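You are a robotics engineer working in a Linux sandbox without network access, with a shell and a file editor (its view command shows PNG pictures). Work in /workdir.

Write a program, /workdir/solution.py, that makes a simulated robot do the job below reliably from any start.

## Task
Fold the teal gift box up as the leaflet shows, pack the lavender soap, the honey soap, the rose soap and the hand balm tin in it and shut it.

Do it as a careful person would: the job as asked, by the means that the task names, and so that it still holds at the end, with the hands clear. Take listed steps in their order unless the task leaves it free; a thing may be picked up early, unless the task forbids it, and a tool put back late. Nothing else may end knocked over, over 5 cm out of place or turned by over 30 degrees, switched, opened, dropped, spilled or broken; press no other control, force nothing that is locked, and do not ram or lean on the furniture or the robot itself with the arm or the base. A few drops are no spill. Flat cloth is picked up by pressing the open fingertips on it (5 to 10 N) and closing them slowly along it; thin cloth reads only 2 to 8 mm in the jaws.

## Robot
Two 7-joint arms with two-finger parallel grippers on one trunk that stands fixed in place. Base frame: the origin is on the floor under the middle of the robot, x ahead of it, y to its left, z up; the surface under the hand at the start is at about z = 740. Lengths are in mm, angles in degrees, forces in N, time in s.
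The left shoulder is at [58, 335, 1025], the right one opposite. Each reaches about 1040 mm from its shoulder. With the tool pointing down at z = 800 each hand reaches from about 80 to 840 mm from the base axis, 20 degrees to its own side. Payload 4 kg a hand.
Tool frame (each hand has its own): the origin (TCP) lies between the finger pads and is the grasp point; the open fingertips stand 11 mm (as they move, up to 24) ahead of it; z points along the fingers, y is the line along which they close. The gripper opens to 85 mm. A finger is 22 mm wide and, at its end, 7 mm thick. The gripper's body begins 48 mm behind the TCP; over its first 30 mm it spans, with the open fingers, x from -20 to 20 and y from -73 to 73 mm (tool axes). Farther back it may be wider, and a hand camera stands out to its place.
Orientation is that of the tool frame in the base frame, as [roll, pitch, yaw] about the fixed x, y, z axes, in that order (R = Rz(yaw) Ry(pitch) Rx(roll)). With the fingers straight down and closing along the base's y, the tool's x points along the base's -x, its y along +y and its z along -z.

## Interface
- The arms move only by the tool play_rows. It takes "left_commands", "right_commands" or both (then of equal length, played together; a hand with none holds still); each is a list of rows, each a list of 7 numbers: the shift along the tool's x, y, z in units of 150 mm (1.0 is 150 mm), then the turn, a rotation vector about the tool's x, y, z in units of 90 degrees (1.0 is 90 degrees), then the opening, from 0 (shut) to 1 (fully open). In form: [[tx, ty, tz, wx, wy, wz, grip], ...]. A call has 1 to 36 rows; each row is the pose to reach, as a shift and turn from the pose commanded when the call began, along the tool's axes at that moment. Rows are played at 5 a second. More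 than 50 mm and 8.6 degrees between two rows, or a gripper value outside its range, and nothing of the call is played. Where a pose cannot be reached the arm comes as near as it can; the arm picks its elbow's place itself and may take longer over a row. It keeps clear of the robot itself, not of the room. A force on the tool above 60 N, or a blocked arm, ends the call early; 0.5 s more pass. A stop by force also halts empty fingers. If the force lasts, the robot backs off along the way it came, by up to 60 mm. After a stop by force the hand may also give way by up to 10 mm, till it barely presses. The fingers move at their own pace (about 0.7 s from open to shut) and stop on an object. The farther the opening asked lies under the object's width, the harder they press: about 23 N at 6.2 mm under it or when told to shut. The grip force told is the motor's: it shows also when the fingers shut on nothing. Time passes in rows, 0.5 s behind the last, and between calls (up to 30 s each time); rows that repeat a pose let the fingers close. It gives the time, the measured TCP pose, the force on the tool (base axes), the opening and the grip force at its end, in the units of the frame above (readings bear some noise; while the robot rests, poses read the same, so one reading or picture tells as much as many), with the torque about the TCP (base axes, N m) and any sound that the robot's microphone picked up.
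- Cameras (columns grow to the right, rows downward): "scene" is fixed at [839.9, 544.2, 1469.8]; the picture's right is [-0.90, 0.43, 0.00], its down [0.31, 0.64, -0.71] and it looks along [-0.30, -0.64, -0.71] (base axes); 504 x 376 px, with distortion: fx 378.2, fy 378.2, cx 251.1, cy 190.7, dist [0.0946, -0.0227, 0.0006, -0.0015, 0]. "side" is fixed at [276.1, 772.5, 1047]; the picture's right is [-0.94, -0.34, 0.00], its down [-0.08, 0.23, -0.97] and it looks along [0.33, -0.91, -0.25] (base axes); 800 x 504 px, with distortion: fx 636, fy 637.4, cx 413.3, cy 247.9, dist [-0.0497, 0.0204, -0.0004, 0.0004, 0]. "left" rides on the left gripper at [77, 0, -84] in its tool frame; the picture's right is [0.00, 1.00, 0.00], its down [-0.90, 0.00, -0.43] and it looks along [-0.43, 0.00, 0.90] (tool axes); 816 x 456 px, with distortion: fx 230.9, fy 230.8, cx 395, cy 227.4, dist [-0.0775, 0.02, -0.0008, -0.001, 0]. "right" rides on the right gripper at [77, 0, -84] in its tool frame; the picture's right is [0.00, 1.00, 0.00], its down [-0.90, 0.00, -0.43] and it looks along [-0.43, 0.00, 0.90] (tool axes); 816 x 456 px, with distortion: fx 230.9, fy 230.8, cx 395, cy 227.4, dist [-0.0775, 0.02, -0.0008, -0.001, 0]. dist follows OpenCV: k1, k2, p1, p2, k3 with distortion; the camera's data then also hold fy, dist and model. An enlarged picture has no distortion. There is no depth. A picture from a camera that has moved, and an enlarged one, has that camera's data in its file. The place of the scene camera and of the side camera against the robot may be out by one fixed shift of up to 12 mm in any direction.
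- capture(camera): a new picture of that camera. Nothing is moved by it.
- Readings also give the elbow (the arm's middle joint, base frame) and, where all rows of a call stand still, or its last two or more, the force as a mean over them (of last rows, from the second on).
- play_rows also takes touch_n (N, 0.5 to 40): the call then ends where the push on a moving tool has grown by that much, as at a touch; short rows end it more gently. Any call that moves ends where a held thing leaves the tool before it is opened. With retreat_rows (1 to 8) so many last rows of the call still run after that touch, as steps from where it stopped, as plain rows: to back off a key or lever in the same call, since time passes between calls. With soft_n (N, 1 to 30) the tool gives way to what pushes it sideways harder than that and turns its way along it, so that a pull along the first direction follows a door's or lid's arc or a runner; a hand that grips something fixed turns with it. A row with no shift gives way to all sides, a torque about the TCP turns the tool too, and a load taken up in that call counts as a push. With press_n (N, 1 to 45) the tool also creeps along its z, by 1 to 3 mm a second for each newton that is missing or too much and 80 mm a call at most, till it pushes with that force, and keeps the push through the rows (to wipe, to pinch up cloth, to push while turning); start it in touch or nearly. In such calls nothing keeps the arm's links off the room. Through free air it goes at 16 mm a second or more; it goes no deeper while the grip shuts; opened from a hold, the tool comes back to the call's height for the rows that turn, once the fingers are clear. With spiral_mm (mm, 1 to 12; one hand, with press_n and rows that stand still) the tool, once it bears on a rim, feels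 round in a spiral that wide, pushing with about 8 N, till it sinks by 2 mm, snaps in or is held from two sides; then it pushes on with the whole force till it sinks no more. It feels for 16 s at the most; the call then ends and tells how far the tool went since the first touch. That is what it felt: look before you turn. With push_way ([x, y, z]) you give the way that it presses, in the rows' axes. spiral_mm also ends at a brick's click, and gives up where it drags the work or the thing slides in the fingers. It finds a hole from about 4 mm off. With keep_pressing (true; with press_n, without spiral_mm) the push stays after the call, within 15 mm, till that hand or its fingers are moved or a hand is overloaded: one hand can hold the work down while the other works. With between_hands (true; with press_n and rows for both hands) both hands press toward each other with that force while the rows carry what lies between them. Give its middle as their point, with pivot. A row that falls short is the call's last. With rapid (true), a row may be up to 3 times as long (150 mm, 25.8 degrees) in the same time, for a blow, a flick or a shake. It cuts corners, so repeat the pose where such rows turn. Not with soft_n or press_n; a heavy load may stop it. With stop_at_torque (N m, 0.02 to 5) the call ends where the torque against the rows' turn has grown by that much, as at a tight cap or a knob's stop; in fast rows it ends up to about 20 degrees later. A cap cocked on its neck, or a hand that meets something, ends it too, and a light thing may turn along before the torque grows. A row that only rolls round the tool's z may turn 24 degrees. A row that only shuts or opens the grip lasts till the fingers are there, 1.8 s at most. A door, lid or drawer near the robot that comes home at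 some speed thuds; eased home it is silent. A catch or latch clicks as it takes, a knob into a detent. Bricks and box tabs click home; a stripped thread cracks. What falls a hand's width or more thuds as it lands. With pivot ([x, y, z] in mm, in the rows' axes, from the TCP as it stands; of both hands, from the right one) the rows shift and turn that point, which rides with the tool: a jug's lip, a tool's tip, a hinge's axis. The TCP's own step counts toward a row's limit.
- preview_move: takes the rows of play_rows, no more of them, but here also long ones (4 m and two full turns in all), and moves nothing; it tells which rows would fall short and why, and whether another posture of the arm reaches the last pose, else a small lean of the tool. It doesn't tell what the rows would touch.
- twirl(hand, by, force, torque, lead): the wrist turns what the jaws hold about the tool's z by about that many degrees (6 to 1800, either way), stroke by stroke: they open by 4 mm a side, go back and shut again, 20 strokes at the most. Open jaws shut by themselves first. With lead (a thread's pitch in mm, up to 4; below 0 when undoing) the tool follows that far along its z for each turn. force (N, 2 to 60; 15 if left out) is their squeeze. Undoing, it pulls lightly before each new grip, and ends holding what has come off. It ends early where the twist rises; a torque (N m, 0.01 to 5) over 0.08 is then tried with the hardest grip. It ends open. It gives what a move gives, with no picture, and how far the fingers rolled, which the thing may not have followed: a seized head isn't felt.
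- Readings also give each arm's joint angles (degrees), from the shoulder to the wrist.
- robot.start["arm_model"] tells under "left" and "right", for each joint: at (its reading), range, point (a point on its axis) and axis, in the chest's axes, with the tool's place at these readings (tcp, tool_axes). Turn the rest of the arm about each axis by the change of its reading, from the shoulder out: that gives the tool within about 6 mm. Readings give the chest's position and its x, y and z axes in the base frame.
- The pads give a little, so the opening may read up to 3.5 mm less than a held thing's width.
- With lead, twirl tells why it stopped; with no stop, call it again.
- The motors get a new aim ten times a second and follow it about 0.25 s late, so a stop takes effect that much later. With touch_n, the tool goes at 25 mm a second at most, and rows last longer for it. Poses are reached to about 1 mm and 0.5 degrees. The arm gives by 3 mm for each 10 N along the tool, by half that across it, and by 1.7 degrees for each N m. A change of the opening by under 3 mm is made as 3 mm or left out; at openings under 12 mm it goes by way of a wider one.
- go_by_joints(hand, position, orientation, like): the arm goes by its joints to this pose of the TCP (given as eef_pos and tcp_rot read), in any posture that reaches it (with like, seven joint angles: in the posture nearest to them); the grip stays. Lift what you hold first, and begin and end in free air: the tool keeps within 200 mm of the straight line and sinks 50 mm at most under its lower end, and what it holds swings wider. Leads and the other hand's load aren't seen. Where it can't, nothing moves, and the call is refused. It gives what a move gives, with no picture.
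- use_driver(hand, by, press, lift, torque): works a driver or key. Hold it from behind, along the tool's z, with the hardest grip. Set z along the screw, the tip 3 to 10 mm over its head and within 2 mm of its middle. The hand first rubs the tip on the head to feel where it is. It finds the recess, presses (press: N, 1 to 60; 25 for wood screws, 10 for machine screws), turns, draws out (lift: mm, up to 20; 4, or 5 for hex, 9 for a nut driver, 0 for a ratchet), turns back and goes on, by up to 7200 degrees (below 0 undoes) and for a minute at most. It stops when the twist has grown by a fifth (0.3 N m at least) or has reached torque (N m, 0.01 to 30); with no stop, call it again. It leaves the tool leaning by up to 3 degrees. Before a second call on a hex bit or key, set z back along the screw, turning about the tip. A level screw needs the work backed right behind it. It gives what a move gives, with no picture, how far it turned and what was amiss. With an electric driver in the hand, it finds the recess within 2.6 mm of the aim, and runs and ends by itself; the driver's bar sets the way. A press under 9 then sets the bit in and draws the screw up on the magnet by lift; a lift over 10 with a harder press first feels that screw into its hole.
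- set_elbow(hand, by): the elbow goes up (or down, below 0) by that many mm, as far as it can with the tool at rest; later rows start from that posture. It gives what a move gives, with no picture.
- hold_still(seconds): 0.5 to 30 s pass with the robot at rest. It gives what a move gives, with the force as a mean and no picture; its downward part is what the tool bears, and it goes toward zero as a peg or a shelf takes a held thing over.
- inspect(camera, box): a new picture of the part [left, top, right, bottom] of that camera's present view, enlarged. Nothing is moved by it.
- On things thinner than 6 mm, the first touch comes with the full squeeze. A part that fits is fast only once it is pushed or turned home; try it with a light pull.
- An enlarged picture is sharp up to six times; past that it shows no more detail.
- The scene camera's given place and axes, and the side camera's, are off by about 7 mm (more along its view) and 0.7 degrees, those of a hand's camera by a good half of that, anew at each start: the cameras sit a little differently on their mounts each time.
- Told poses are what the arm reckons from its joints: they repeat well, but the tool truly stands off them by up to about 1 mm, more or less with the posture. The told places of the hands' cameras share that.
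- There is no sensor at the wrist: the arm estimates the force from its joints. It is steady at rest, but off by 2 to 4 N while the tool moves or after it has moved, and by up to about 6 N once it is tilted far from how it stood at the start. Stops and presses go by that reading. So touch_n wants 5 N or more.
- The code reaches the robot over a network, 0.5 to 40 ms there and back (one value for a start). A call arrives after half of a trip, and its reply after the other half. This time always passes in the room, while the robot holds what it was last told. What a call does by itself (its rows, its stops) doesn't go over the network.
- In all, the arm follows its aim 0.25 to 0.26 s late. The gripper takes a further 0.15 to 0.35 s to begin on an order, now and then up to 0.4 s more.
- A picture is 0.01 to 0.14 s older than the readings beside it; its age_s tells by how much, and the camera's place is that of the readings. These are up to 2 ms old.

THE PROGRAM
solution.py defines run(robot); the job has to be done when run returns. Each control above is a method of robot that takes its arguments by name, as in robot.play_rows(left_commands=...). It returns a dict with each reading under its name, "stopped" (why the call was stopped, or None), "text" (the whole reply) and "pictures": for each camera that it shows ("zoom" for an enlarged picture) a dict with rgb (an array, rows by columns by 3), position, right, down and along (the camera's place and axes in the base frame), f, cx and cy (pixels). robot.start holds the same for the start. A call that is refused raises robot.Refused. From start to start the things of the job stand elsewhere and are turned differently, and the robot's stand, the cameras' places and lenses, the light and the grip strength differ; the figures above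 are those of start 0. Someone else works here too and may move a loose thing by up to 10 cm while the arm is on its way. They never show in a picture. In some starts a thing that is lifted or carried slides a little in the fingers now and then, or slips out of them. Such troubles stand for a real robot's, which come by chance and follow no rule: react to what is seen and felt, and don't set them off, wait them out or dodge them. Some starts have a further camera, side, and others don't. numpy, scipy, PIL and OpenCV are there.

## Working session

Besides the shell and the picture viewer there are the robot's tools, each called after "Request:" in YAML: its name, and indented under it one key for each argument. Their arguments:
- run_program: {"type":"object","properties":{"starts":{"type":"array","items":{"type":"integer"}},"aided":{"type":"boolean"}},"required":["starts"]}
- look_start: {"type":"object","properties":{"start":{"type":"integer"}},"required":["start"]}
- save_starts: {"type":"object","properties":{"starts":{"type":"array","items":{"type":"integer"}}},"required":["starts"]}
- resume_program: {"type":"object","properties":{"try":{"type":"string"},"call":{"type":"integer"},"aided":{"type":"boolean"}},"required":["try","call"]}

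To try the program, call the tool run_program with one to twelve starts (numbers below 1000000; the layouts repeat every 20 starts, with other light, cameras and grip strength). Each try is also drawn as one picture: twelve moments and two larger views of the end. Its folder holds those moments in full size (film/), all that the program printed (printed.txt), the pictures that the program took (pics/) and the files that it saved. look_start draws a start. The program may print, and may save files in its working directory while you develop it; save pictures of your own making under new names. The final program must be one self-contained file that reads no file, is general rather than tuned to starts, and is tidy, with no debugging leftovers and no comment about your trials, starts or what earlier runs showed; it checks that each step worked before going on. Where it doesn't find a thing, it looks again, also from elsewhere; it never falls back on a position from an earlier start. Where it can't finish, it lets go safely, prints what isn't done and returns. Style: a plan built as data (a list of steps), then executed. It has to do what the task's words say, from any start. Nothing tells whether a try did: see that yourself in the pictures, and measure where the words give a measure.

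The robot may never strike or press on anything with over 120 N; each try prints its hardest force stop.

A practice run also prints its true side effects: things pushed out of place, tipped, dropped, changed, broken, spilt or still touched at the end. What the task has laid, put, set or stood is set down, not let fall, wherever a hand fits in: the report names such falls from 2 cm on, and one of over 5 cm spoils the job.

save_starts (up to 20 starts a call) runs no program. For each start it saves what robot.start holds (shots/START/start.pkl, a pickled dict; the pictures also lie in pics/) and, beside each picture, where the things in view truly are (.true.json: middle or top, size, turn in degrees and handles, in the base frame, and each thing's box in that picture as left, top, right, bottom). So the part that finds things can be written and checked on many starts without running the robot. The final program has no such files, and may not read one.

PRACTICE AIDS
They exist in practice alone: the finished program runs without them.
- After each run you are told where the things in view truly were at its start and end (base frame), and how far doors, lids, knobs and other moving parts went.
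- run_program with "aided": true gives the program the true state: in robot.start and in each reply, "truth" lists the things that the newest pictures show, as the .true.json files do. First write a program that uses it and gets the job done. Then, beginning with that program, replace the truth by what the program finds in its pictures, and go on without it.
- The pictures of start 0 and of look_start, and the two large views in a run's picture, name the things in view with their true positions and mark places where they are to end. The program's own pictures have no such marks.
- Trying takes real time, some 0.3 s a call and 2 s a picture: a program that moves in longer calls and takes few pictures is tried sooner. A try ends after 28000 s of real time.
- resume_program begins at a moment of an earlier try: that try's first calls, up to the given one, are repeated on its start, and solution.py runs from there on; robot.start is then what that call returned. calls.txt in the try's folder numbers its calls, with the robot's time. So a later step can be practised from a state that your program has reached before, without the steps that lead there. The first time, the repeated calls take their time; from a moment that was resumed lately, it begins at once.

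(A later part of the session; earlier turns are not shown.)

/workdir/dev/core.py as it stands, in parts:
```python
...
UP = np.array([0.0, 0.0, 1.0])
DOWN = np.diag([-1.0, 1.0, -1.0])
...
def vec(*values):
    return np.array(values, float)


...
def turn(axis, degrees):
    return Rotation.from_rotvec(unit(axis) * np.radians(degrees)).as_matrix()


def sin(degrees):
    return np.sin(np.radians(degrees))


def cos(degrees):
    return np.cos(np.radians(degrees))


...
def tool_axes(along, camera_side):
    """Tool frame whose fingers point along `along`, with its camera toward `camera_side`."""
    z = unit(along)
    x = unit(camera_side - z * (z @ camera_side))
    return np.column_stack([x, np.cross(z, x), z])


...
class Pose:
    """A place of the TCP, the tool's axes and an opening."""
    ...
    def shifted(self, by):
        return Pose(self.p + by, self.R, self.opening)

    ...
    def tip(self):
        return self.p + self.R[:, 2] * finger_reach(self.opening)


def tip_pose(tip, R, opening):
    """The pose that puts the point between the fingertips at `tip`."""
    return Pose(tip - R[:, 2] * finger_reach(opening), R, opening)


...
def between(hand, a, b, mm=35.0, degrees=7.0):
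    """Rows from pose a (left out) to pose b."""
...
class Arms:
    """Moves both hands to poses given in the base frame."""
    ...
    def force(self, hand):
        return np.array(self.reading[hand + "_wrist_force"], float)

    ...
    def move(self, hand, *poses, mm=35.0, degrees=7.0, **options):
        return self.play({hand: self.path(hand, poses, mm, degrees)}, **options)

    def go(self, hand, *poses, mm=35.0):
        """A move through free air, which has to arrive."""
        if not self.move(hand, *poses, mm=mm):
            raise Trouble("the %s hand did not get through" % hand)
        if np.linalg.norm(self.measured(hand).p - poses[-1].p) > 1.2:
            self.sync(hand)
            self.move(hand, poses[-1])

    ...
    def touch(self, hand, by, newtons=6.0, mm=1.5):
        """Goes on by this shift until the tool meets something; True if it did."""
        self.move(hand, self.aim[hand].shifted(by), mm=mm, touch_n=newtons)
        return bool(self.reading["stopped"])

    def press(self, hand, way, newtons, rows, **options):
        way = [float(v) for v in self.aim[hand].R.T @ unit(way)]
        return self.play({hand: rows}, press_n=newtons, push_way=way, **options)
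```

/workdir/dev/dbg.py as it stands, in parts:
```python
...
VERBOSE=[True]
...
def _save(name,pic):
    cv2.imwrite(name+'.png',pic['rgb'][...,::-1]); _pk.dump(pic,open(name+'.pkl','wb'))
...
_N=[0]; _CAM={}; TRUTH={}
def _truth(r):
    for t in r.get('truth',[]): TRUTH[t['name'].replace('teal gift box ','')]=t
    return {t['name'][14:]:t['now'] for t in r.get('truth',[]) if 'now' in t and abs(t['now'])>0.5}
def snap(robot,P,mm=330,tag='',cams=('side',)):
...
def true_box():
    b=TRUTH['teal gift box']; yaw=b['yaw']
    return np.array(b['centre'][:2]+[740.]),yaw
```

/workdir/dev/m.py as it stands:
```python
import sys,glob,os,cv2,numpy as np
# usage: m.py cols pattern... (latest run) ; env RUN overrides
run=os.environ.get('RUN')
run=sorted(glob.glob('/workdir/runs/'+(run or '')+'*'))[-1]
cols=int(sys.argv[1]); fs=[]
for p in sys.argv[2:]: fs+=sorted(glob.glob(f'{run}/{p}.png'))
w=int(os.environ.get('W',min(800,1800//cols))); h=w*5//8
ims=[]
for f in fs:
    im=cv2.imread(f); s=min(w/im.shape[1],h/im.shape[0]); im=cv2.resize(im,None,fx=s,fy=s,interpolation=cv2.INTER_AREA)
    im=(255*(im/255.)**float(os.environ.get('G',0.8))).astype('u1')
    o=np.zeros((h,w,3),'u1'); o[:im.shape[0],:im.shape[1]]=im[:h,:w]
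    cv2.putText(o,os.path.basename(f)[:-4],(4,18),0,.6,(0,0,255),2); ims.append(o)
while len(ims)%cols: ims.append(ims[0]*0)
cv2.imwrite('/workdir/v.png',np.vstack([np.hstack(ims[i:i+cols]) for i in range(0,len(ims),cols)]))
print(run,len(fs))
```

View /workdir/v2.png

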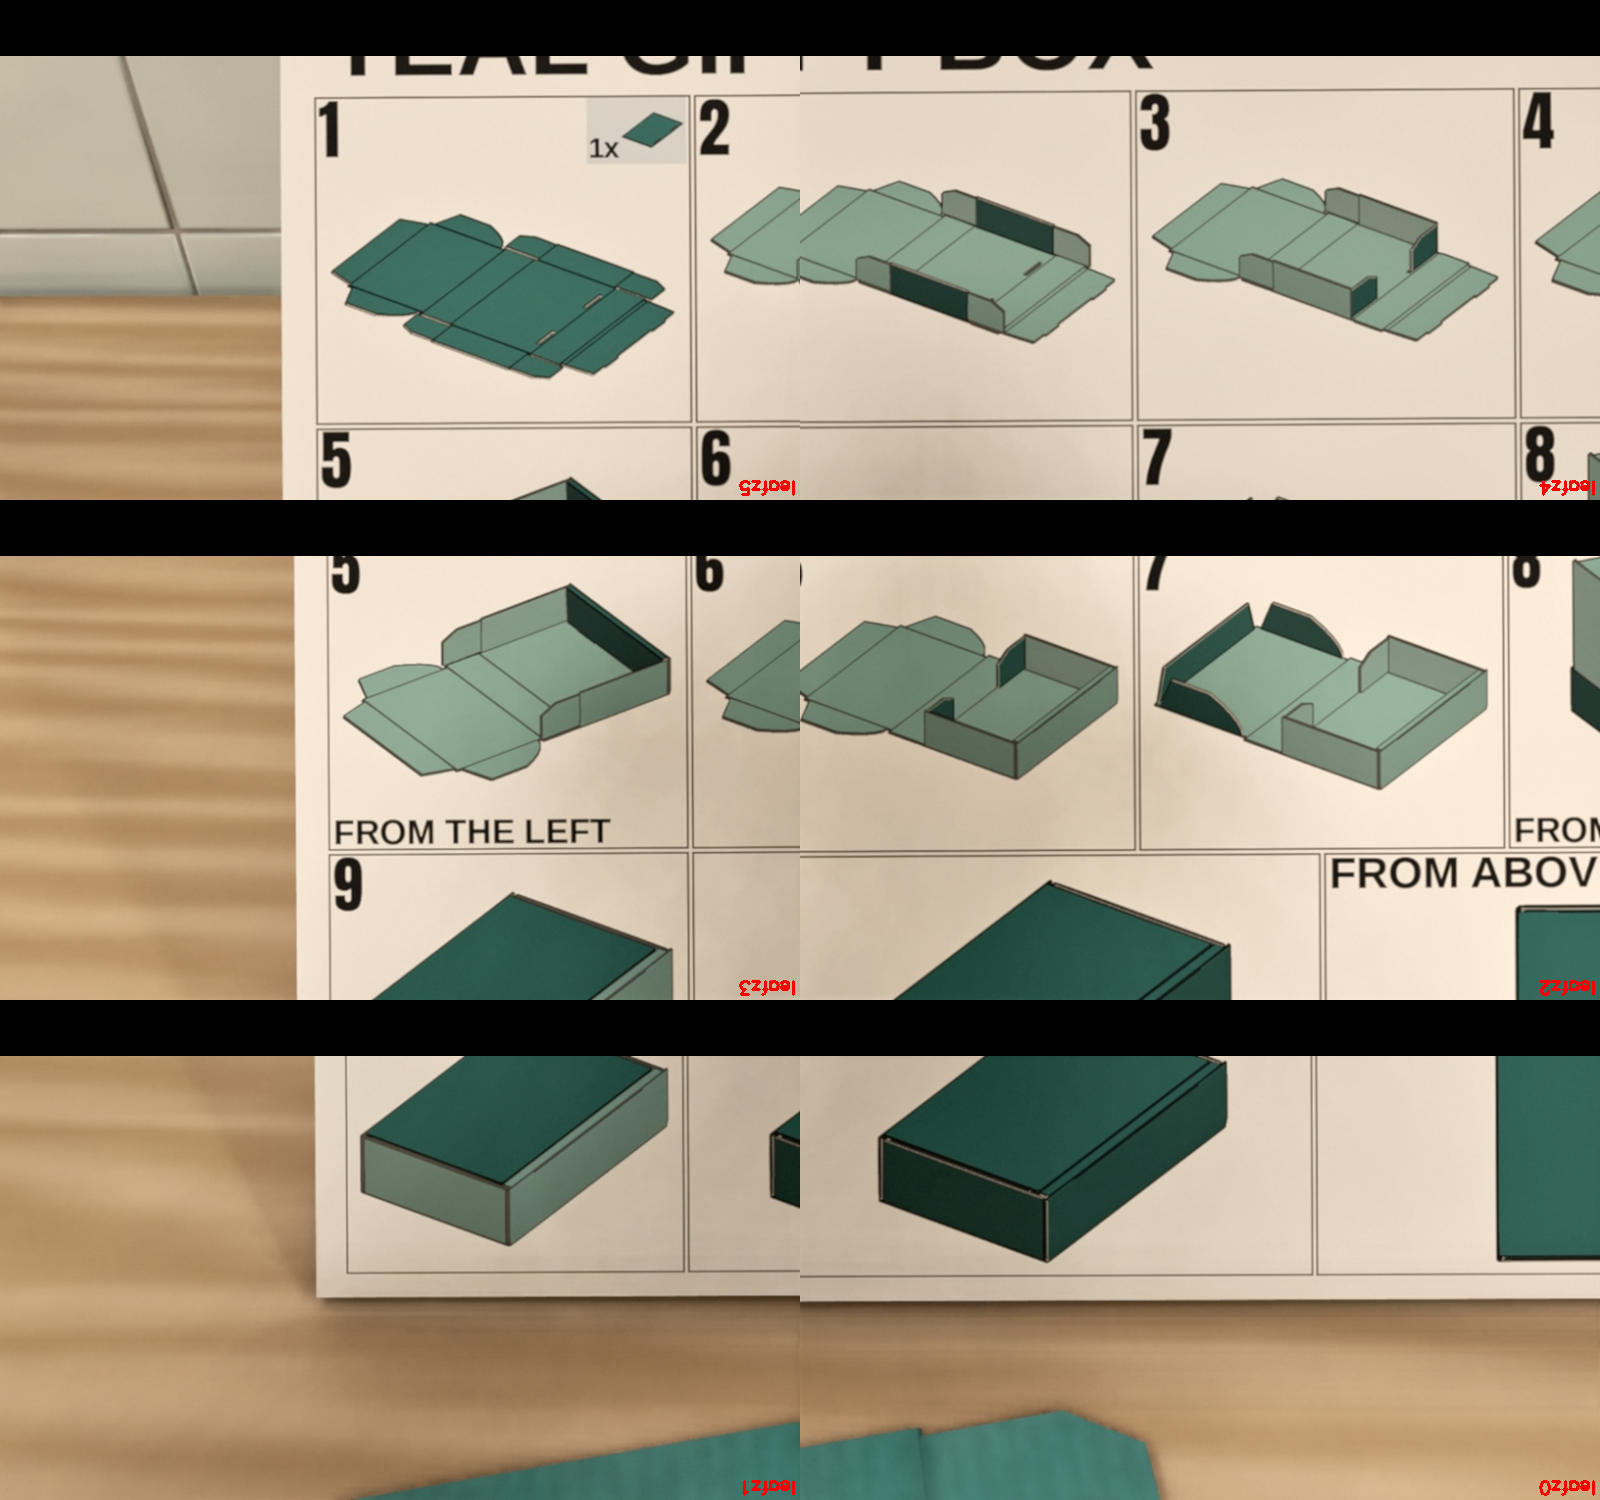

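```bash
cd /workdir && cat > dev/fr.py <<'EOF'
class Frame:
    def __init__(s,c,yaw):
        s.c=np.array(c,float); s.B=turn(UP,yaw); s.yaw=yaw
    def at(s,*p): return s.c+s.B@vec(*p)
    def way(s,*p): return s.B@vec(*p)
    def loc(s,p): return s.B.T@(p-s.c)
    def pose(s,tip,cam,opening=0,lean=(0,0)):
        return tip_pose(s.at(*tip),tool_axes(s.way(-np.tan(np.radians(lean[0])),-np.tan(np.radians(lean[1])),-1),s.way(*cam,0)),opening)
def hold(a,F,h,xy,lean,n=35,opening=50):
    s=np.sign(lean)
    P=lambda z: F.pose((*xy,z),(0,-s),opening,(0,lean))
    a.go(h,Pose(vec(*a.aim[h].p[:2],max(a.aim[h].p[2],880)),a.aim[h].R,a.aim[h].opening),P(120),P(16))
    a.touch(h,-UP*20)
    a.press(h,-UP,n,[a.aim[h]]*6,keep_pressing=True)
EOF
cat > dev/t2.py <<'EOF'
def run(robot):
    VERBOSE[0]=False
    a=Arms(robot); a.aim['right'].opening=0
    snap(robot,[523,-45,760],400,'s'); F=Frame(*true_box())
    h='right'; hinge=vec(-101.5,-25,1.4); out=vec(-1,0,0)
    def P(th,r=36,off=1.4):
        q=hinge+out*(r*cos(th)+off*sin(th)+11)+UP*(r*sin(th)-off*cos(th))
        return F.pose(q,(-1,0))
    def seq(th,dwell,tag):
        a.go(h,F.pose(hinge+out*70+UP*70,(-1,0)),F.pose(hinge+out*70+UP*25,(-1,0)))
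        a.move(h,*[P(t) for t in np.arange(50,th+.1,5)],mm=4)
        print(tag,'F',a.force(h))
        if dwell: 
            r=robot.hold_still(seconds=dwell); print('   F',r['right_wrist_force'])
        snap(robot,F.at(*hinge),tag=tag+'_at')
        a.move(h,a.aim[h].shifted(UP*25),F.pose(hinge+out*30+UP*80,(-1,0)),mm=12)
        snap(robot,F.at(*hinge),tag=tag+'_free')
        robot.hold_still(seconds=10)
        snap(robot,F.at(*hinge),tag=tag+'_10s')
    seq(125,0,'125'); seq(125,20,'125dwell'); seq(140,0,'140'); seq(155,0,'155'); seq(170,0,'170'); seq(180,0,'180')
EOF
cat dev/core.py dev/dbg.py dev/fr.py dev/t2.py > solution.py
```

```text
(no output)
```

Request:
resume_program:
  try: "013_start0"
  call: 54
  aided: true

```text
start 0: the program ran to its end; ended at 245 s after 47 calls; force stops 0; side effects: gift box is still touched; picture: runs/014_start0/film.png
truly, at the start (base frame, mm): teal gift box middle [562.0, -71.0, 741.0], turned 8.0 degrees; lavender soap middle [534.0, 323.0, 750.0], turned 78.0 degrees; teal gift box inside top [561.0, -69.0, 743.0], turned 8.0 degrees; honey soap middle [711.0, 193.0, 750.0], turned 38.0 degrees; rose soap middle [530.0, -406.0, 750.0], turned -140.0 degrees; hand balm tin middle [633.0, -309.0, 749.0], turned 16.0 degrees; teal gift box lid flap middle [525.0, 184.0, 741.0], turned to 0.0 degrees (shut 90.0, open 0.0); teal gift box lid middle [537.0, 104.0, 741.0], turned to -0.0 degrees (shut 90.0, open 0.0); teal gift box left lid wing middle [423.0, 90.0, 741.0], turned to 0.0 degrees (shut 90.0, open 0.0); teal gift box right lid wing middle [650.0, 123.0, 741.0], turned to 0.0 degrees (shut 90.0, open 0.0); teal gift box back wall middle [549.0, 19.0, 741.0], turned to -0.0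 degrees (shut 90.0, open 0.0); teal gift box left back ear middle [425.0, 1.0, 741.0], turned to 0.0 degrees (shut 90.0, open 0.0); teal gift box left front ear middle [450.0, -180.0, 741.0], turned to -0.0 degrees (shut 90.0, open 0.0); teal gift box right back ear middle [673.0, 36.0, 741.0], turned to 0.0 degrees (shut 90.0, open 0.0); teal gift box inner wall middle [582.0, -214.0, 741.0], turned to -0.0 degrees (shut 90.0, open 0.0); teal gift box wall top middle [578.0, -188.0, 741.0], turned to -0.0 degrees (shut 90.0, open 0.0)
truly, at the end (base frame, mm): teal gift box middle [523.0, -45.0, 741.0], turned 2.0 degrees; lavender soap middle [534.0, 323.0, 750.0], turned 78.0 degrees; teal gift box inside top [523.0, -44.0, 743.0], turned 2.0 degrees; honey soap middle [711.0, 193.0, 750.0], turned 38.0 degrees; rose soap middle [530.0, -406.0, 750.0], turned -140.0 degrees; hand balm tin middle [633.0, -309.0, 749.0], turned 16.0 degrees; teal gift box back wall middle [519.0, 45.0, 742.0], turned to 0.0 degrees (shut 90.0, open 0.0); teal gift box left side middle [422.0, -50.0, 766.0], turned to 89.7 degrees (shut 90.0, open 0.0); teal gift box left front ear middle [408.0, -137.0, 765.0], turned to -37.7 degrees (shut 90.0, open 0.0); teal gift box left back ear middle [402.0, 34.0, 765.0], turned to -37.7 degrees (shut 90.0, open 0.0); teal gift box lid middle [516.0, 131.0, 742.0], turned to -0.0 degrees (shut 90.0, open 0.0); teal gift box right back ear middle [644.0, 50.0, 745.0], turned to 0.0 degrees (shut 90.0, open 0.0); teal gift box front wall middle [527.0, -136.0, 742.0], turned to -0.0 degrees (shut 90.0, open 0.0); teal gift box right side middle [649.0, -40.0, 745.0], turned to 8.5 degrees (shut 90.0, open 0.0); teal gift box wall top middle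 [528.0, -163.0, 741.0], turned to 0.0 degrees (shut 90.0, open 0.0); teal gift box left lid wing middle [401.0, 129.0, 742.0], turned to 0.0 degrees (shut 90.0, open 0.0)
truly, parts that move: teal gift box lid flap turns from 90 (shut) to 0 (open) degrees: 0 at the start, 0 to 0 on the way, 0 at the end; teal gift box lid turns from 90 (shut) to 0 (open) degrees: -0 at the start, -0.1 to -0 on the way, -0 at the end; teal gift box left lid wing turns from 90 (shut) to 0 (open) degrees: 0 at the start, 0 to 0 on the way, 0 at the end; teal gift box right lid wing turns from 90 (shut) to 0 (open) degrees: 0 at the start, 0 to 0 on the way, 0 at the end; teal gift box back wall turns from 90 (shut) to 0 (open) degrees: -0 at the start, -0 to -0 on the way, 0 at the end; teal gift box left back ear turns from 90 (shut) to 0 (open) degrees: 0 at the start, -78.9 to 0.1 on the way, -37.7 at the end; teal gift box left front ear turns from 90 (shut) to 0 (open) degrees: -0 at the start, -78.9 to -0 on the way, -37.7 at the end; teal gift box right back ear turns from 90 (shut) to 0 (open) degrees: 0 at the start, 0 to 0 on the way, 0 at the end
z00_s {'left side': 62.8, 'right side': 8.5} [523.0, -45.0, 741.0] 3.0 0
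125 F [-3.6 -2.4  2.7]
z01_125_at {'left side': 124.9, 'right side': 8.5} [523.0, -45.0, 741.0] 3.0 0
z02_125_free {'left side': 65.8, 'right side': 8.5} [523.0, -45.0, 741.0] 3.0 0
z03_125_10s {'left side': 65.8, 'right side': 8.5} [523.0, -45.0, 741.0] 3.0 0
125dwell F [-3.7 -1.1  2.6]
   F [-2.6, -1.2, 2.5]
z04_125dwell_at {'left side': 125.6, 'right side': 8.5} [523.0, -45.0, 741.0] 3.0 0
z05_125dwell_free {'left side': 74.5, 'right side': 8.5} [523.0, -45.0, 741.0] 3.0 0
z06_125dwell_10s {'left side': 74.5, 'right side': 8.5} [523.0, -45.0, 741.0] 3.0 0
140 F [-5.6 -3.3  6.7]
z07_140_at {'left side': 137.0, 'left front ear': -3.9, 'left back ear': -3.9, 'right side': 8.5} [523.0, -45.0, 741.0] 3.0 0
z08_140_free {'left side': 76.9, 'left front ear': -1.1, 'left back ear': -1.1, 'right side': 8.5} [523.0, -45.0, 741.0] 3.0 0
z09_140_10s {'left side': 76.9, 'left front ear': -1.1, 'left back ear': -1.1, 'right side': 8.5} [523.0, -45.0, 741.0] 3.0 0
155 F [-10.6  -4.9  14.4]
z10_155_at {'left side': 144.6, 'left front ear': -20.2, 'left back ear': -20.1, 'right side': 8.5} [523.0, -45.0, 741.0] 2.0 0
z11_155_free {'left side': 80.4, 'left front ear': -7.9, 'left back ear': -7.8, 'right side': 8.5} [523.0, -45.0, 741.0] 2.0 0
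z12_155_10s {'left side': 80.4, 'left front ear': -7.9, 'left back ear': -7.8, 'right side': 8.5} [523.0, -45.0, 741.0] 2.0 0
170 F [-11.4  -5.7  21.6]
z13_170_at {'left side': 153.8, 'left front ear': -50.0, 'left back ear': -50.0, 'right side': 8.5} [523.0, -45.0, 741.0] 2.0 0
z14_170_free {'left side': 85.2, 'left front ear': -32.2, 'left back ear': -32.2, 'right side': 8.5} [523.0, -45.0, 741.0] 2.0 0
z15_170_10s {'left side': 85.2, 'left front ear': -32.2, 'left back ear': -32.2, 'right side': 8.5} [523.0, -45.0, 741.0] 2.0 0
180 F [-11.   -6.1  25.7]
z16_180_at {'left side': 161.4, 'left front ear': -78.9, 'left back ear': -78.9, 'right side': 8.5} [523.0, -45.0, 741.0] 2.0 0
z17_180_free {'left side': 89.7, 'left front ear': -37.7, 'left back ear': -37.7, 'right side': 8.5} [523.0, -45.0, 741.0] 2.0 0
z18_180_10s {'left side': 89.7, 'left front ear': -37.7, 'left back ear': -37.7, 'right side': 8.5} [523.0, -45.0, 741.0] 2.0 0
```

```bash
cd /workdir && cat > dev/t2.py <<'EOF'
import time
def run(robot):
    VERBOSE[0]=False
    a=Arms(robot); a.aim['right'].opening=0
    snap(robot,[523,-45,760],400,'s'); F=Frame(*true_box())
    h='right'; hinge=vec(-101.5,-25,1.4); out=vec(-1,0,0)
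    def P(th,r=36,off=1.4):
        q=hinge+out*(r*cos(th)+off*sin(th)+11)+UP*(r*sin(th)-off*cos(th))
        return F.pose(q,(-1,0))
    def seq(th,dwell,tag):
        a.go(h,F.pose(hinge+out*70+UP*70,(-1,0)),F.pose(hinge+out*70+UP*25,(-1,0)))
        a.move(h,*[P(t) for t in np.arange(50,th+.1,5)],mm=4)
        t0=time.time()
        while dwell>0: 
            r=robot.hold_still(seconds=min(30,dwell)); print('   F',r['right_wrist_force'],round(time.time()-t0,1)); dwell-=30
        snap(robot,F.at(*hinge),tag=tag+'_at')
        a.move(h,a.aim[h].shifted(UP*25),F.pose(hinge+out*30+UP*80,(-1,0)),mm=12)
        snap(robot,F.at(*hinge),tag=tag+'_free')
    seq(130,0,'d0'); seq(130,5,'d5');seq(130,10,'d10'); seq(130,30,'d30'); seq(130,60,'d60'); seq(130,120,'d120'); seq(130,240,'d240')
    for k in range(4): robot.hold_still(seconds=30)
    snap(robot,F.at(*hinge),tag='later')
EOF
cat dev/core.py dev/dbg.py dev/fr.py dev/t2.py > solution.py
```

```text
(no output)
```

Request:
resume_program:
  try: "013_start0"
  call: 54
  aided: true

```text
start 0: the program ran to its end; ended at 764 s after 63 calls; force stops 0; side effects: gift box is still touched; picture: runs/015_start0/film.png
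truly, at the start (base frame, mm): teal gift box middle [562.0, -71.0, 741.0], turned 8.0 degrees; lavender soap middle [534.0, 323.0, 750.0], turned 78.0 degrees; teal gift box inside top [561.0, -69.0, 743.0], turned 8.0 degrees; honey soap middle [711.0, 193.0, 750.0], turned 38.0 degrees; rose soap middle [530.0, -406.0, 750.0], turned -140.0 degrees; hand balm tin middle [633.0, -309.0, 749.0], turned 16.0 degrees; teal gift box lid flap middle [525.0, 184.0, 741.0], turned to 0.0 degrees (shut 90.0, open 0.0); teal gift box lid middle [537.0, 104.0, 741.0], turned to -0.0 degrees (shut 90.0, open 0.0); teal gift box left lid wing middle [423.0, 90.0, 741.0], turned to 0.0 degrees (shut 90.0, open 0.0); teal gift box right lid wing middle [650.0, 123.0, 741.0], turned to 0.0 degrees (shut 90.0, open 0.0); teal gift box back wall middle [549.0, 19.0, 741.0], turned to -0.0 degrees (shut 90.0, open 0.0); teal gift box left back ear middle [425.0, 1.0, 741.0], turned to 0.0 degrees (shut 90.0, open 0.0); teal gift box left front ear middle [450.0, -180.0, 741.0], turned to -0.0 degrees (shut 90.0, open 0.0); teal gift box right back ear middle [673.0, 36.0, 741.0], turned to 0.0 degrees (shut 90.0, open 0.0); teal gift box inner wall middle [582.0, -214.0, 741.0], turned to -0.0 degrees (shut 90.0, open 0.0); teal gift box wall top middle [578.0, -188.0, 741.0], turned to -0.0 degrees (shut 90.0, open 0.0)
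truly, at the end (base frame, mm): teal gift box middle [524.0, -46.0, 741.0], turned 2.0 degrees; lavender soap middle [534.0, 323.0, 750.0], turned 78.0 degrees; teal gift box inside top [524.0, -44.0, 743.0], turned 2.0 degrees; honey soap middle [711.0, 193.0, 750.0], turned 38.0 degrees; rose soap middle [530.0, -406.0, 750.0], turned -140.0 degrees; hand balm tin middle [633.0, -309.0, 749.0], turned 16.0 degrees; teal gift box back wall middle [520.0, 45.0, 742.0], turned to 0.0 degrees (shut 90.0, open 0.0); teal gift box left side middle [417.0, -50.0, 765.0], turned to 77.3 degrees (shut 90.0, open 0.0); teal gift box left front ear middle [421.0, -143.0, 765.0], turned to 0.0 degrees (shut 90.0, open 0.0); teal gift box left back ear middle [414.0, 40.0, 765.0], turned to 0.1 degrees (shut 90.0, open 0.0); teal gift box lid middle [517.0, 130.0, 742.0], turned to -0.0 degrees (shut 90.0, open 0.0); teal gift box front wall middle [528.0, -136.0, 742.0], turned to -0.0 degrees (shut 90.0, open 0.0); teal gift box right back ear middle [645.0, 50.0, 745.0], turned to 0.0 degrees (shut 90.0, open 0.0); teal gift box right side middle [649.0, -40.0, 745.0], turned to 8.7 degrees (shut 90.0, open 0.0); teal gift box wall top middle [529.0, -164.0, 741.0], turned to 0.0 degrees (shut 90.0, open 0.0); teal gift box left lid wing middle [402.0, 128.0, 742.0], turned to 0.0 degrees (shut 90.0, open 0.0)
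truly, parts that move: teal gift box lid flap turns from 90 (shut) to 0 (open) degrees: 0 at the start, 0 to 0 on the way, 0 at the end; teal gift box lid turns from 90 (shut) to 0 (open) degrees: -0 at the start, -0.1 to -0 on the way, -0 at the end; teal gift box left lid wing turns from 90 (shut) to 0 (open) degrees: 0 at the start, 0 to 0 on the way, 0 at the end; teal gift box right lid wing turns from 90 (shut) to 0 (open) degrees: 0 at the start, 0 to 0 on the way, 0 at the end; teal gift box back wall turns from 90 (shut) to 0 (open) degrees: -0 at the start, -0 to -0 on the way, 0 at the end; teal gift box left back ear turns from 90 (shut) to 0 (open) degrees: 0 at the start, 0 to 0.1 on the way, 0.1 at the end; teal gift box left front ear turns from 90 (shut) to 0 (open) degrees: -0 at the start, -0 to -0 on the way, 0 at the end; teal gift box right back ear turns from 90 (shut) to 0 (open) degrees: 0 at the start, 0 to 0 on the way, 0 at the end
z00_s {'left side': 62.8, 'right side': 8.5} [523.0, -45.0, 741.0] 3.0 0
z01_d0_at {'left side': 128.4, 'right side': 8.5} [523.0, -45.0, 741.0] 3.0 0
z02_d0_free {'left side': 66.8, 'right side': 8.5} [523.0, -45.0, 741.0] 3.0 0
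   F [-2.2, -2.0, 2.9] 6.4
z03_d5_at {'left side': 131.7, 'right side': 8.5} [523.0, -45.0, 741.0] 3.0 0
z04_d5_free {'left side': 76.9, 'right side': 8.5} [523.0, -45.0, 741.0] 3.0 0
   F [-1.5, 0.4, 2.4] 11.9
z05_d10_at {'left side': 130.8, 'right side': 8.5} [523.0, -45.0, 741.0] 3.0 0
z06_d10_free {'left side': 77.3, 'right side': 8.5} [523.0, -45.0, 741.0] 3.0 0
   F [-3.0, -2.2, 2.9] 31.7
z07_d30_at {'left side': 130.6, 'right side': 8.5} [523.0, -45.0, 741.0] 3.0 0
z08_d30_free {'left side': 77.3, 'right side': 8.5} [523.0, -45.0, 741.0] 3.0 0
   F [-1.1, -1.6, 3.3] 33.0
   F [-1.1, -1.9, 3.4] 67.5
z09_d60_at {'left side': 127.5, 'right side': 8.5} [523.0, -45.0, 741.0] 3.0 0
z10_d60_free {'left side': 77.3, 'right side': 8.5} [523.0, -45.0, 741.0] 3.0 0
   F [-1.3, -1.3, 1.4] 34.1
   F [-1.2, -1.0, 1.4] 70.1
   F [-1.2, -1.1, 1.5] 105.2
   F [-1.2, -1.0, 1.5] 138.7
z11_d120_at {'left side': 129.1, 'right side': 8.6} [524.0, -45.0, 741.0] 2.0 0
z12_d120_free {'left side': 77.3, 'right side': 8.6} [524.0, -46.0, 741.0] 2.0 0
   F [-2.0, -1.1, 1.8] 37.0
   F [-1.7, -1.0, 2.0] 76.9
   F [-1.5, -1.1, 2.0] 114.2
   F [-1.5, -1.2, 2.1] 150.7
   F [-1.4, -1.2, 2.2] 186.9
   F [-1.5, -1.1, 2.2] 222.2
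   F [-1.3, -1.2, 2.4] 257.5
   F [-1.4, -1.3, 2.3] 294.3
z13_d240_at {'left side': 128.3, 'right side': 8.6} [524.0, -46.0, 741.0] 2.0 0
z14_d240_free {'left side': 77.3, 'right side': 8.6} [524.0, -46.0, 741.0] 2.0 0
z15_later {'left side': 77.3, 'right side': 8.7} [524.0, -46.0, 741.0] 2.0 0
```

```bash
cd /workdir && cat > dev/fr.py <<'EOF'
class Frame:
    def __init__(s,c,yaw):
        s.c=np.array(c,float); s.B=turn(UP,yaw); s.yaw=yaw
    def at(s,*p): return s.c+s.B@vec(*p)
    def way(s,*p): return s.B@vec(*p)
    def loc(s,p): return s.B.T@(p-s.c)
    def pose(s,tip,cam,opening=0,lean=(0,0)):
        return tip_pose(s.at(*tip),tool_axes(s.way(-np.tan(np.radians(lean[0])),-np.tan(np.radians(lean[1])),-1),s.way(*cam,0)),opening)
class Job:
    def __init__(s,robot):
        s.robot=robot; s.a=Arms(robot); _truth(robot.start); s.F=None
    def look(s,tag,at=(0,0,10),mm=420,cams=('side',)):
        snap(s.robot,s.F.at(*at) if s.F else [520,-40,750],mm,tag,cams); s.F=Frame(*true_box())
    def wrist(s,h,tag):
        r=s.robot.capture(camera=h); _save('z%02d_%s'%(_N[0],tag),r['pictures'][h]); _N[0]+=1
        _pk.dump(r.get('truth'),open('z%02d_%s.truth'%(_N[0]-1,tag),'wb'))
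    def up(s,h,z):
        a=s.a; p=a.aim[h]; return p.shifted(UP*max(0,740+z-p.tip[2]))
    def hold(s,h,xy,lean,n=35,opening=50):
        a,F=s.a,s.F; sg=np.sign(lean)
        P=lambda z: F.pose((*xy,z),(0,-sg),opening,(0,lean))
        a.go(h,s.up(h,110),P(110),P(14))
        a.touch(h,-UP*20)
        a.press(h,-UP,n,[a.aim[h]]*6,keep_pressing=True)
    def flip(s,h,hinge,out,L,over,tag,n=12,dwell=3):
        a,F=s.a,s.F
        hinge=vec(*hinge,0); out=vec(*out,0)
        P=lambda r,z: s.F.pose(hinge+out*(r+11)+UP*z,out[:2])
        a.go(h,s.up(h,90),P(L+7,90),P(L+7,7))
        a.touch(h,-UP*9,5,1)
        way=F.way(*-out)
        st=a.aim[h]
        arc=lambda t: way*L*(1-cos(t))+UP*L*sin(t)
        a.press(h,way,n,[st]*7+[st.shifted(arc(t)) for t in np.arange(3,45.1,3)])
        s.look(tag+'_lift',hinge)
        st=a.aim[h]
        a.move(h,*[st.shifted(arc(t)-arc(45)) for t in (50,55)],mm=6)
        hh=L*sin(55)
        def Q(t,r): return P(r*cos(t)+1.4*sin(t),1.4+r*sin(t)-1.4*cos(t))
        a.move(h,P(1.4,hh),*[Q(t,np.interp(t,[90,125],[hh,0.75*L])) for t in np.linspace(95,over,int((over-95)/6)+2)],mm=6)
        s.robot.hold_still(seconds=dwell)
        s.look(tag+'_over',hinge)
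        a.move(h,a.aim[h].shifted(UP*12),P(-5,L+12),P(15,L+25),mm=10)
        s.look(tag+'_free',hinge)
    def ear(s,h,sx,sy,over,tag,dwell=3,r=36):
        a=s.a
        def P(t,z=22,gap=0):
            d=vec(-sx*sin(t),sy*cos(t),0); n=vec(sx*cos(t),sy*sin(t),0)
            return s.F.pose(vec(101.5*sx,63*sy,z)+d*r+n*(11*abs(n[0])+13.5*abs(n[1])+1.4+gap),(sx,0))
        a.go(h,s.up(h,75),P(-25,75,8),P(-25,22,8))
        a.move(h,*[P(t) for t in np.linspace(-20,over,17)],mm=12)
        s.robot.hold_still(seconds=dwell)
        s.look(tag+'_over',(101*sx,63*sy,20))
        a.move(h,*[P(t) for t in np.linspace(over,65,7)[1:]],P(65,75),mm=15)
        s.look(tag+'_free',(101*sx,63*sy,20))
EOF
cat > dev/t2.py <<'EOF'
def run(robot):
    J=Job(robot); a=J.a
    F=Frame([562,-71,740],7.9)
    a.go('right',Pose([450,-300,950],DOWN,0))
    a.go('left',F.pose((0,30,120),(0,-1),85),F.pose((0,30,10),(0,-1),85))
    a.touch('left',-UP*15)
    G=Frame([490,-40,740],-3)
    z=a.aim['left'].p[2]
    end=G.pose((0,30,0),(0,-1),85); end.p[2]=z
    a.press('left',-UP,10,[a.aim['left']]*3+between('left',a.aim['left'],end,6,1.5))
    a.move('left',a.aim['left'].shifted(UP*40))
    J.look('drag',mm=600)
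    J.hold('left',(0,35),30)
    J.look('hold'); J.wrist('left','hold')
    J.flip('right',(101.5,-25),(1,0),48,155,'far')
    J.flip('right',(-101.5,-25),(-1,0),48,155,'near')
    J.wrist('left','sides')
    J.ear('right',-1,-1,140,'nearear')
    J.ear('right',1,-1,140,'farear')
    J.wrist('left','ears')
    a.go('right',J.F.pose((0,-170,100),(0,-1)))
EOF
cat dev/core.py dev/dbg.py dev/fr.py dev/t2.py > solution.py
```

```text
(no output)
```

Request:
run_program:
  starts: [0]
  aided: true

```text
start 0: the program ran to its end; ended at 106 s after 52 calls; force stops 0; side effects: gift box is still touched; picture: runs/016_start0/film.png
truly, at the start (base frame, mm): teal gift box middle [562.0, -71.0, 741.0], turned 8.0 degrees; lavender soap middle [534.0, 323.0, 750.0], turned 78.0 degrees; teal gift box inside top [561.0, -69.0, 743.0], turned 8.0 degrees; honey soap middle [711.0, 193.0, 750.0], turned 38.0 degrees; rose soap middle [530.0, -406.0, 750.0], turned -140.0 degrees; hand balm tin middle [633.0, -309.0, 749.0], turned 16.0 degrees; teal gift box lid flap middle [525.0, 184.0, 741.0], turned to 0.0 degrees (shut 90.0, open 0.0); teal gift box lid middle [537.0, 104.0, 741.0], turned to -0.0 degrees (shut 90.0, open 0.0); teal gift box left lid wing middle [423.0, 90.0, 741.0], turned to 0.0 degrees (shut 90.0, open 0.0); teal gift box right lid wing middle [650.0, 123.0, 741.0], turned to 0.0 degrees (shut 90.0, open 0.0); teal gift box back wall middle [549.0, 19.0, 741.0], turned to -0.0 degrees (shut 90.0, open 0.0); teal gift box left back ear middle [425.0, 1.0, 741.0], turned to 0.0 degrees (shut 90.0, open 0.0); teal gift box left front ear middle [450.0, -180.0, 741.0], turned to -0.0 degrees (shut 90.0, open 0.0); teal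 gift box right back ear middle [673.0, 36.0, 741.0], turned to 0.0 degrees (shut 90.0, open 0.0); teal gift box inner wall middle [582.0, -214.0, 741.0], turned to -0.0 degrees (shut 90.0, open 0.0); teal gift box wall top middle [578.0, -188.0, 741.0], turned to -0.0 degrees (shut 90.0, open 0.0)
truly, at the end (base frame, mm): teal gift box middle [525.0, -38.0, 741.0], turned 5.0 degrees; lavender soap middle [534.0, 323.0, 750.0], turned 78.0 degrees; teal gift box inside top [524.0, -36.0, 743.0], turned 5.0 degrees; honey soap middle [711.0, 193.0, 750.0], turned 38.0 degrees; rose soap middle [530.0, -406.0, 750.0], turned -140.0 degrees; hand balm tin middle [633.0, -309.0, 749.0], turned 16.0 degrees; teal gift box back wall middle [517.0, 53.0, 742.0], turned to 0.0 degrees (shut 90.0, open 0.0); teal gift box left side middle [421.0, -46.0, 766.0], turned to 84.6 degrees (shut 90.0, open 0.0); teal gift box left back ear middle [405.0, 42.0, 765.0], turned to -18.6 degrees (shut 90.0, open 0.0); teal gift box right side middle [631.0, -29.0, 765.0], turned to 78.5 degrees (shut 90.0, open 0.0); teal gift box inner wall middle [536.0, -182.0, 743.0], turned to 1.3 degrees (shut 90.0, open 0.0); teal gift box right back ear middle [628.0, 60.0, 764.0], turned to -9.7 degrees (shut 90.0, open 0.0); teal gift box wall top middle [534.0, -156.0, 742.0], turned to 1.3 degrees (shut 90.0, open 0.0); teal gift box lid middle [510.0, 138.0, 742.0], turned to -0.0 degrees (shut 90.0, open 0.0); teal gift box front wall middle [532.0, -128.0, 741.0], turned to -0.0 degrees (shut 90.0, open 0.0); teal gift box right front ear middle [608.0, -101.0, 771.0], turned to 78.1 degrees (shut 90.0, open 0.0)
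truly, parts that move: teal gift box lid flap turns from 90 (shut) to 0 (open) degrees: 0 at the start, 0 to 0 on the way, 0 at the end; teal gift box lid turns from 90 (shut) to 0 (open) degrees: -0 at the start, -0.1 to -0 on the way, -0 at the end; teal gift box left lid wing turns from 90 (shut) to 0 (open) degrees: 0 at the start, 0 to 0 on the way, 0 at the end; teal gift box right lid wing turns from 90 (shut) to 0 (open) degrees: 0 at the start, 0 to 0 on the way, 0 at the end; teal gift box back wall turns from 90 (shut) to 0 (open) degrees: -0 at the start, -0 to 0.7 on the way, 0 at the end; teal gift box left back ear turns from 90 (shut) to 0 (open) degrees: 0 at the start, -42.9 to 0.1 on the way, -18.6 at the end; teal gift box left front ear turns from 90 (shut) to 0 (open) degrees: -0 at the start, -43 to 39.9 on the way, 25.9 at the end; teal gift box right back ear turns from 90 (shut) to 0 (open) degrees: 0 at the start, -27.9 to 0 on the way, -9.7 at the end
33.2] w53 R[371.1 -72.9 802.5] F[-7.8 -2.2 5.1] w0
  t=64.3 l[509.1 0.6 765.5] F[-1.6 3.1 33.1] w53 R[430.7 -70.3 788.7] F[-11.5 -4.4 14.5] w0
z07_near_over {'left side': 150.4, 'left front ear': -43.0, 'left back ear': -42.9, 'right side': 83.2, 'right back ear': -11.3} [511.0, -45.0, 741.0] 1.0 0
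  t=70.4 l[509.3 0.5 765.5] F[-2.0 3.1 33.3] w53 R[388.4 -71.7 838.1] F[1.4 -1.3 0.6] w0
z08_near_free {'left side': 84.4, 'left front ear': -18.6, 'right side': 83.2, 'left back ear': -18.6, 'right back ear': -11.3} [512.0, -45.0, 741.0] 1.0 0
  t=72.0 l[509.2 0.5 765.5] F[-2.2 3.1 32.9] w53 R[378.2 -131.9 786.2] F[-0.4 -1.9 1.8] w0
  t=72.8 l[509.2 0.5 765.5] F[-2.0 2.8 33.1] w53 R[375.1 -131.7 786.4] F[-0.1 -1.4 1.2] w0
  t=77.7 l[517.5 8.4 765.1] F[2.7 11.4 33.8] w54 R[441.7 -135.8 790.0] F[-6.9 -7.0 4.3] w0 | stops so far: 1 | stopped in row 17 (right hand): the arm was blocked; the commanded pose is now the measured one
z10_nearear_over {'left front ear': 39.9, 'back wall': 0.7, 'left side': 95.7, 'front wall': -2.6, 'wall top': 2.0, 'inner wall': 1.3, 'left back ear': -18.6, 'right side': 83.2, 'right back ear': -11.3} [525.0, -35.0, 742.0] 4.0 1
  t=84.4 l[519.2 8.2 764.5] F[5.8 10.9 33.8] w54 R[457.1 -131.7 838.5] F[-1.1 -1.2 0.7] w0 | stops so far: 1
z11_nearear_free {'left front ear': 25.9, 'left side': 84.6, 'left back ear': -18.6, 'right side': 83.3, 'right back ear': -9.7, 'wall top': 1.2, 'inner wall': 1.4} [528.0, -34.0, 741.0] 5.0 0
  t=90.7 l[518.4 6.8 764.5] F[5.4 9.8 33.6] w54 R[676.7 -102.6 787.7] F[1.3 -1.6 1.6] w0 | stops so far: 1
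  t=91.7 l[518.3 6.7 764.5] F[5.5 9.6 33.3] w54 R[673.9 -106.3 785.4] F[1.2 -1.4 1.5] w0 | stops so far: 1
  t=96.3 l[516.3 5.4 764.8] F[3.7 9.2 34.8] w54 R[596.4 -76.1 785.0] F[-1.1 -1.2 1.1] w0 | stops so far: 1
z12_farear_over {'right front ear': 136.7, 'right side': 79.3, 'left side': 84.6, 'wall top': 1.3, 'left back ear': -18.6, 'right back ear': -9.7, 'inner wall': 1.3} [525.0, -37.0, 741.0] 5.0 0
  t=102.4 l[515.9 4.9 764.8] F[3.6 8.3 34.7] w54 R[610.0 -125.6 838.2] F[0.3 -0.6 0.7] w0 | stops so far: 1
z13_farear_free {'right front ear': 78.1, 'left side': 84.6, 'left back ear': -18.6, 'right side': 78.5, 'right back ear': -9.7, 'wall top': 1.3, 'inner wall': 1.3} [525.0, -38.0, 741.0] 5.0 0
  t=105.6 l[515.8 4.6 764.9] F[3.6 8.0 34.7] w54 R[540.4 -208.3 862.8] F[0.5 -0.7 1.8] w0 | stops so far: 1
  t=106.3 l[515.8 4.5 764.9] F[3.5 7.7 34.3] w54 R[539.2 -207.1 864.3] F[0.4 -1.4 1.9] w0 | stops so far: 1
```

```bash
cd /workdir; head -42 runs/016_start0/printed.txt | cut -c1-200; python3 dev/m.py 3 'z0[2-9]*' 'z1*'
```

```text
  t=1.8 R[449.0 -300.2 950.1] F[-0.1 -0.6 3.2] w0
  t=5.9 L[558.0 -41.9 760.6] F[0.4 0.9 0.8] w85
  t=8.1 L[557.9 -42.2 754.0] F[1.0 1.3 2.4] w85 |touch
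  t=11.8 L[496.7 -11.8 752.6] F[2.9 -1.9 12.0] w87
  t=12.7 L[492.0 -9.1 784.4] F[0.5 0.1 0.2] w85
z00_drag {} [505.0, -43.0, 742.0] 1.0 0
  t=15.3 L[499.7 4.5 766.6] F[0.1 0.1 5.9] w51
  t=16.0 L[503.9 3.6 769.3] F[0.4 1.2 0.3] w50
  t=17.7 L[504.6 3.7 766.9] F[0.3 1.5 1.7] w50 |touch
  t=19.4 L[505.9 2.6 765.5] F[-5.8 7.2 36.3] w54
z01_hold {} [506.0, -43.0, 741.0] 1.0 0
  t=26.1 l[506.4 2.2 765.6] F[-4.9 6.4 35.9] w54 R[673.8 -67.1 771.5] F[0.0 -1.2 1.7] w0
  t=26.8 l[506.4 2.1 765.6] F[-4.8 6.3 36.1] w54 R[673.6 -64.7 770.5] F[-0.2 -1.1 2.0] w0
  t=29.1 l[506.6 2.0 765.5] F[-4.8 6.0 35.8] w54 R[673.7 -64.4 764.7] F[-0.6 -2.5 5.4] w0
  t=34.0 l[506.3 1.5 765.5] F[-5.0 5.2 35.8] w54 R[651.6 -66.2 799.9] F[7.9 -2.0 4.2] w0
z03_far_lift {'right side': 46.9} [506.0, -44.0, 741.0] 1.0 0
  t=35.0 l[506.2 1.5 765.5] F[-5.1 5.3 36.0] w54 R[644.9 -66.3 805.4] F[6.3 -1.0 5.5] w0
  t=38.9 l[506.1 1.3 765.7] F[-5.1 5.2 35.9] w54 R[590.1 -67.2 788.6] F[10.7 -1.9 10.6] w0
z04_far_over {'right side': 146.8, 'right front ear': -27.9, 'right back ear': -27.9} [506.0, -44.0, 741.0] 1.0 0
  t=44.9 l[506.2 1.2 765.7] F[-4.9 5.1 35.8] w54 R[628.4 -66.1 833.2] F[0.1 -0.8 1.7] w0
z05_far_free {'right side': 83.3, 'right front ear': -11.3, 'right back ear': -11.3} [506.0, -44.0, 741.0] 1.0 0
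  t=51.6 l[506.0 0.7 765.4] F[-5.0 2.7 35.4] w54 R[333.4 -71.2 770.6] F[0.1 -1.1 1.9] w0
  t=52.3 l[506.0 0.7 765.4] F[-5.0 2.9 35.3] w54 R[338.9 -72.4 771.4] F[0.0 -0.7 1.0] w0
  t=54.6 l[506.1 0.7 765.4] F[-4.8 2.8 35.2] w54 R[338.5 -71.9 762.8] F[0.4 -1.3 0.8] w0
  t=59.5 l[509.1 0.7 765.5] F[-2.0 3.4 33.3] w53 R[364.1 -73.1 796.2] F[-7.9 -3.3 3.1] w0
z06_near_lift {'left side': 44.2, 'right side': 83.2, 'right back ear': -11.3, 'right front ear': -11.3} [511.0, -45.0, 741.0] 1.0 0
  t=60.4 l[509.1 0.7 765.5] F[-1.9 3.2 33.2] w53 R[371.1 -72.9 802.5] F[-7.8 -2.2 5.1] w0
  t=64.3 l[509.1 0.6 765.5] F[-1.6 3.1 33.1] w53 R[430.7 -70.3 788.7] F[-11.5 -4.4 14.5] w0
z07_near_over {'left side': 150.4, 'left front ear': -43.0, 'left back ear': -42.9, 'right side': 83.2, 'right back ear': -11.3} [511.0, -45.0, 741.0] 1.0 0
  t=70.4 l[509.3 0.5 765.5] F[-2.0 3.1 33.3] w53 R[388.4 -71.7 838.1] F[1.4 -1.3 0.6] w0
z08_near_free {'left side': 84.4, 'left front ear': -18.6, 'right side': 83.2, 'left back ear': -18.6, 'right back ear': -11.3} [512.0, -45.0, 741.0] 1.0 0
  t=72.0 l[509.2 0.5 765.5] F[-2.2 3.1 32.9] w53 R[378.2 -131.9 786.2] F[-0.4 -1.9 1.8] w0
  t=72.8 l[509.2 0.5 765.5] F[-2.0 2.8 33.1] w53 R[375.1 -131.7 786.4] F[-0.1 -1.4 1.2] w0
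  t=77.7 l[517.5 8.4 765.1] F[2.7 11.4 33.8] w54 R[441.7 -135.8 790.0] F[-6.9 -7.0 4.3] w0 | stops so far: 1 | stopped in row 17 (right hand): the arm was blocked; the commanded pose is now the measur
z10_nearear_over {'left front ear': 39.9, 'back wall': 0.7, 'left side': 95.7, 'front wall': -2.6, 'wall top': 2.0, 'inner wall': 1.3, 'left back ear': -18.6, 'right side': 83.2, 'right back ear': -11
  t=84.4 l[519.2 8.2 764.5] F[5.8 10.9 33.8] w54 R[457.1 -131.7 838.5] F[-1.1 -1.2 0.7] w0 | stops so far: 1
z11_nearear_free {'left front ear': 25.9, 'left side': 84.6, 'left back ear': -18.6, 'right side': 83.3, 'right back ear': -9.7, 'wall top': 1.2, 'inner wall': 1.4} [528.0, -34.0, 741.0] 5.0 0
  t=90.7 l[518.4 6.8 764.5] F[5.4 9.8 33.6] w54 R[676.7 -102.6 787.7] F[1.3 -1.6 1.6] w0 | stops so far: 1
  t=91.7 l[518.3 6.7 764.5] F[5.5 9.6 33.3] w54 R[673.9 -106.3 785.4] F[1.2 -1.4 1.5] w0 | stops so far: 1
  t=96.3 l[516.3 5.4 764.8] F[3.7 9.2 34.8] w54 R[596.4 -76.1 785.0] F[-1.1 -1.2 1.1] w0 | stops so far: 1
z12_farear_over {'right front ear': 136.7, 'right side': 79.3, 'left side': 84.6, 'wall top': 1.3, 'left back ear': -18.6, 'right back ear': -9.7, 'inner wall': 1.3} [525.0, -37.0, 741.0] 5.0 0
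  t=102.4 l[515.9 4.9 764.8] F[3.6 8.3 34.7] w54 R[610.0 -125.6 838.2] F[0.3 -0.6 0.7] w0 | stops so far: 1
/workdir/runs/016_start0 13
```

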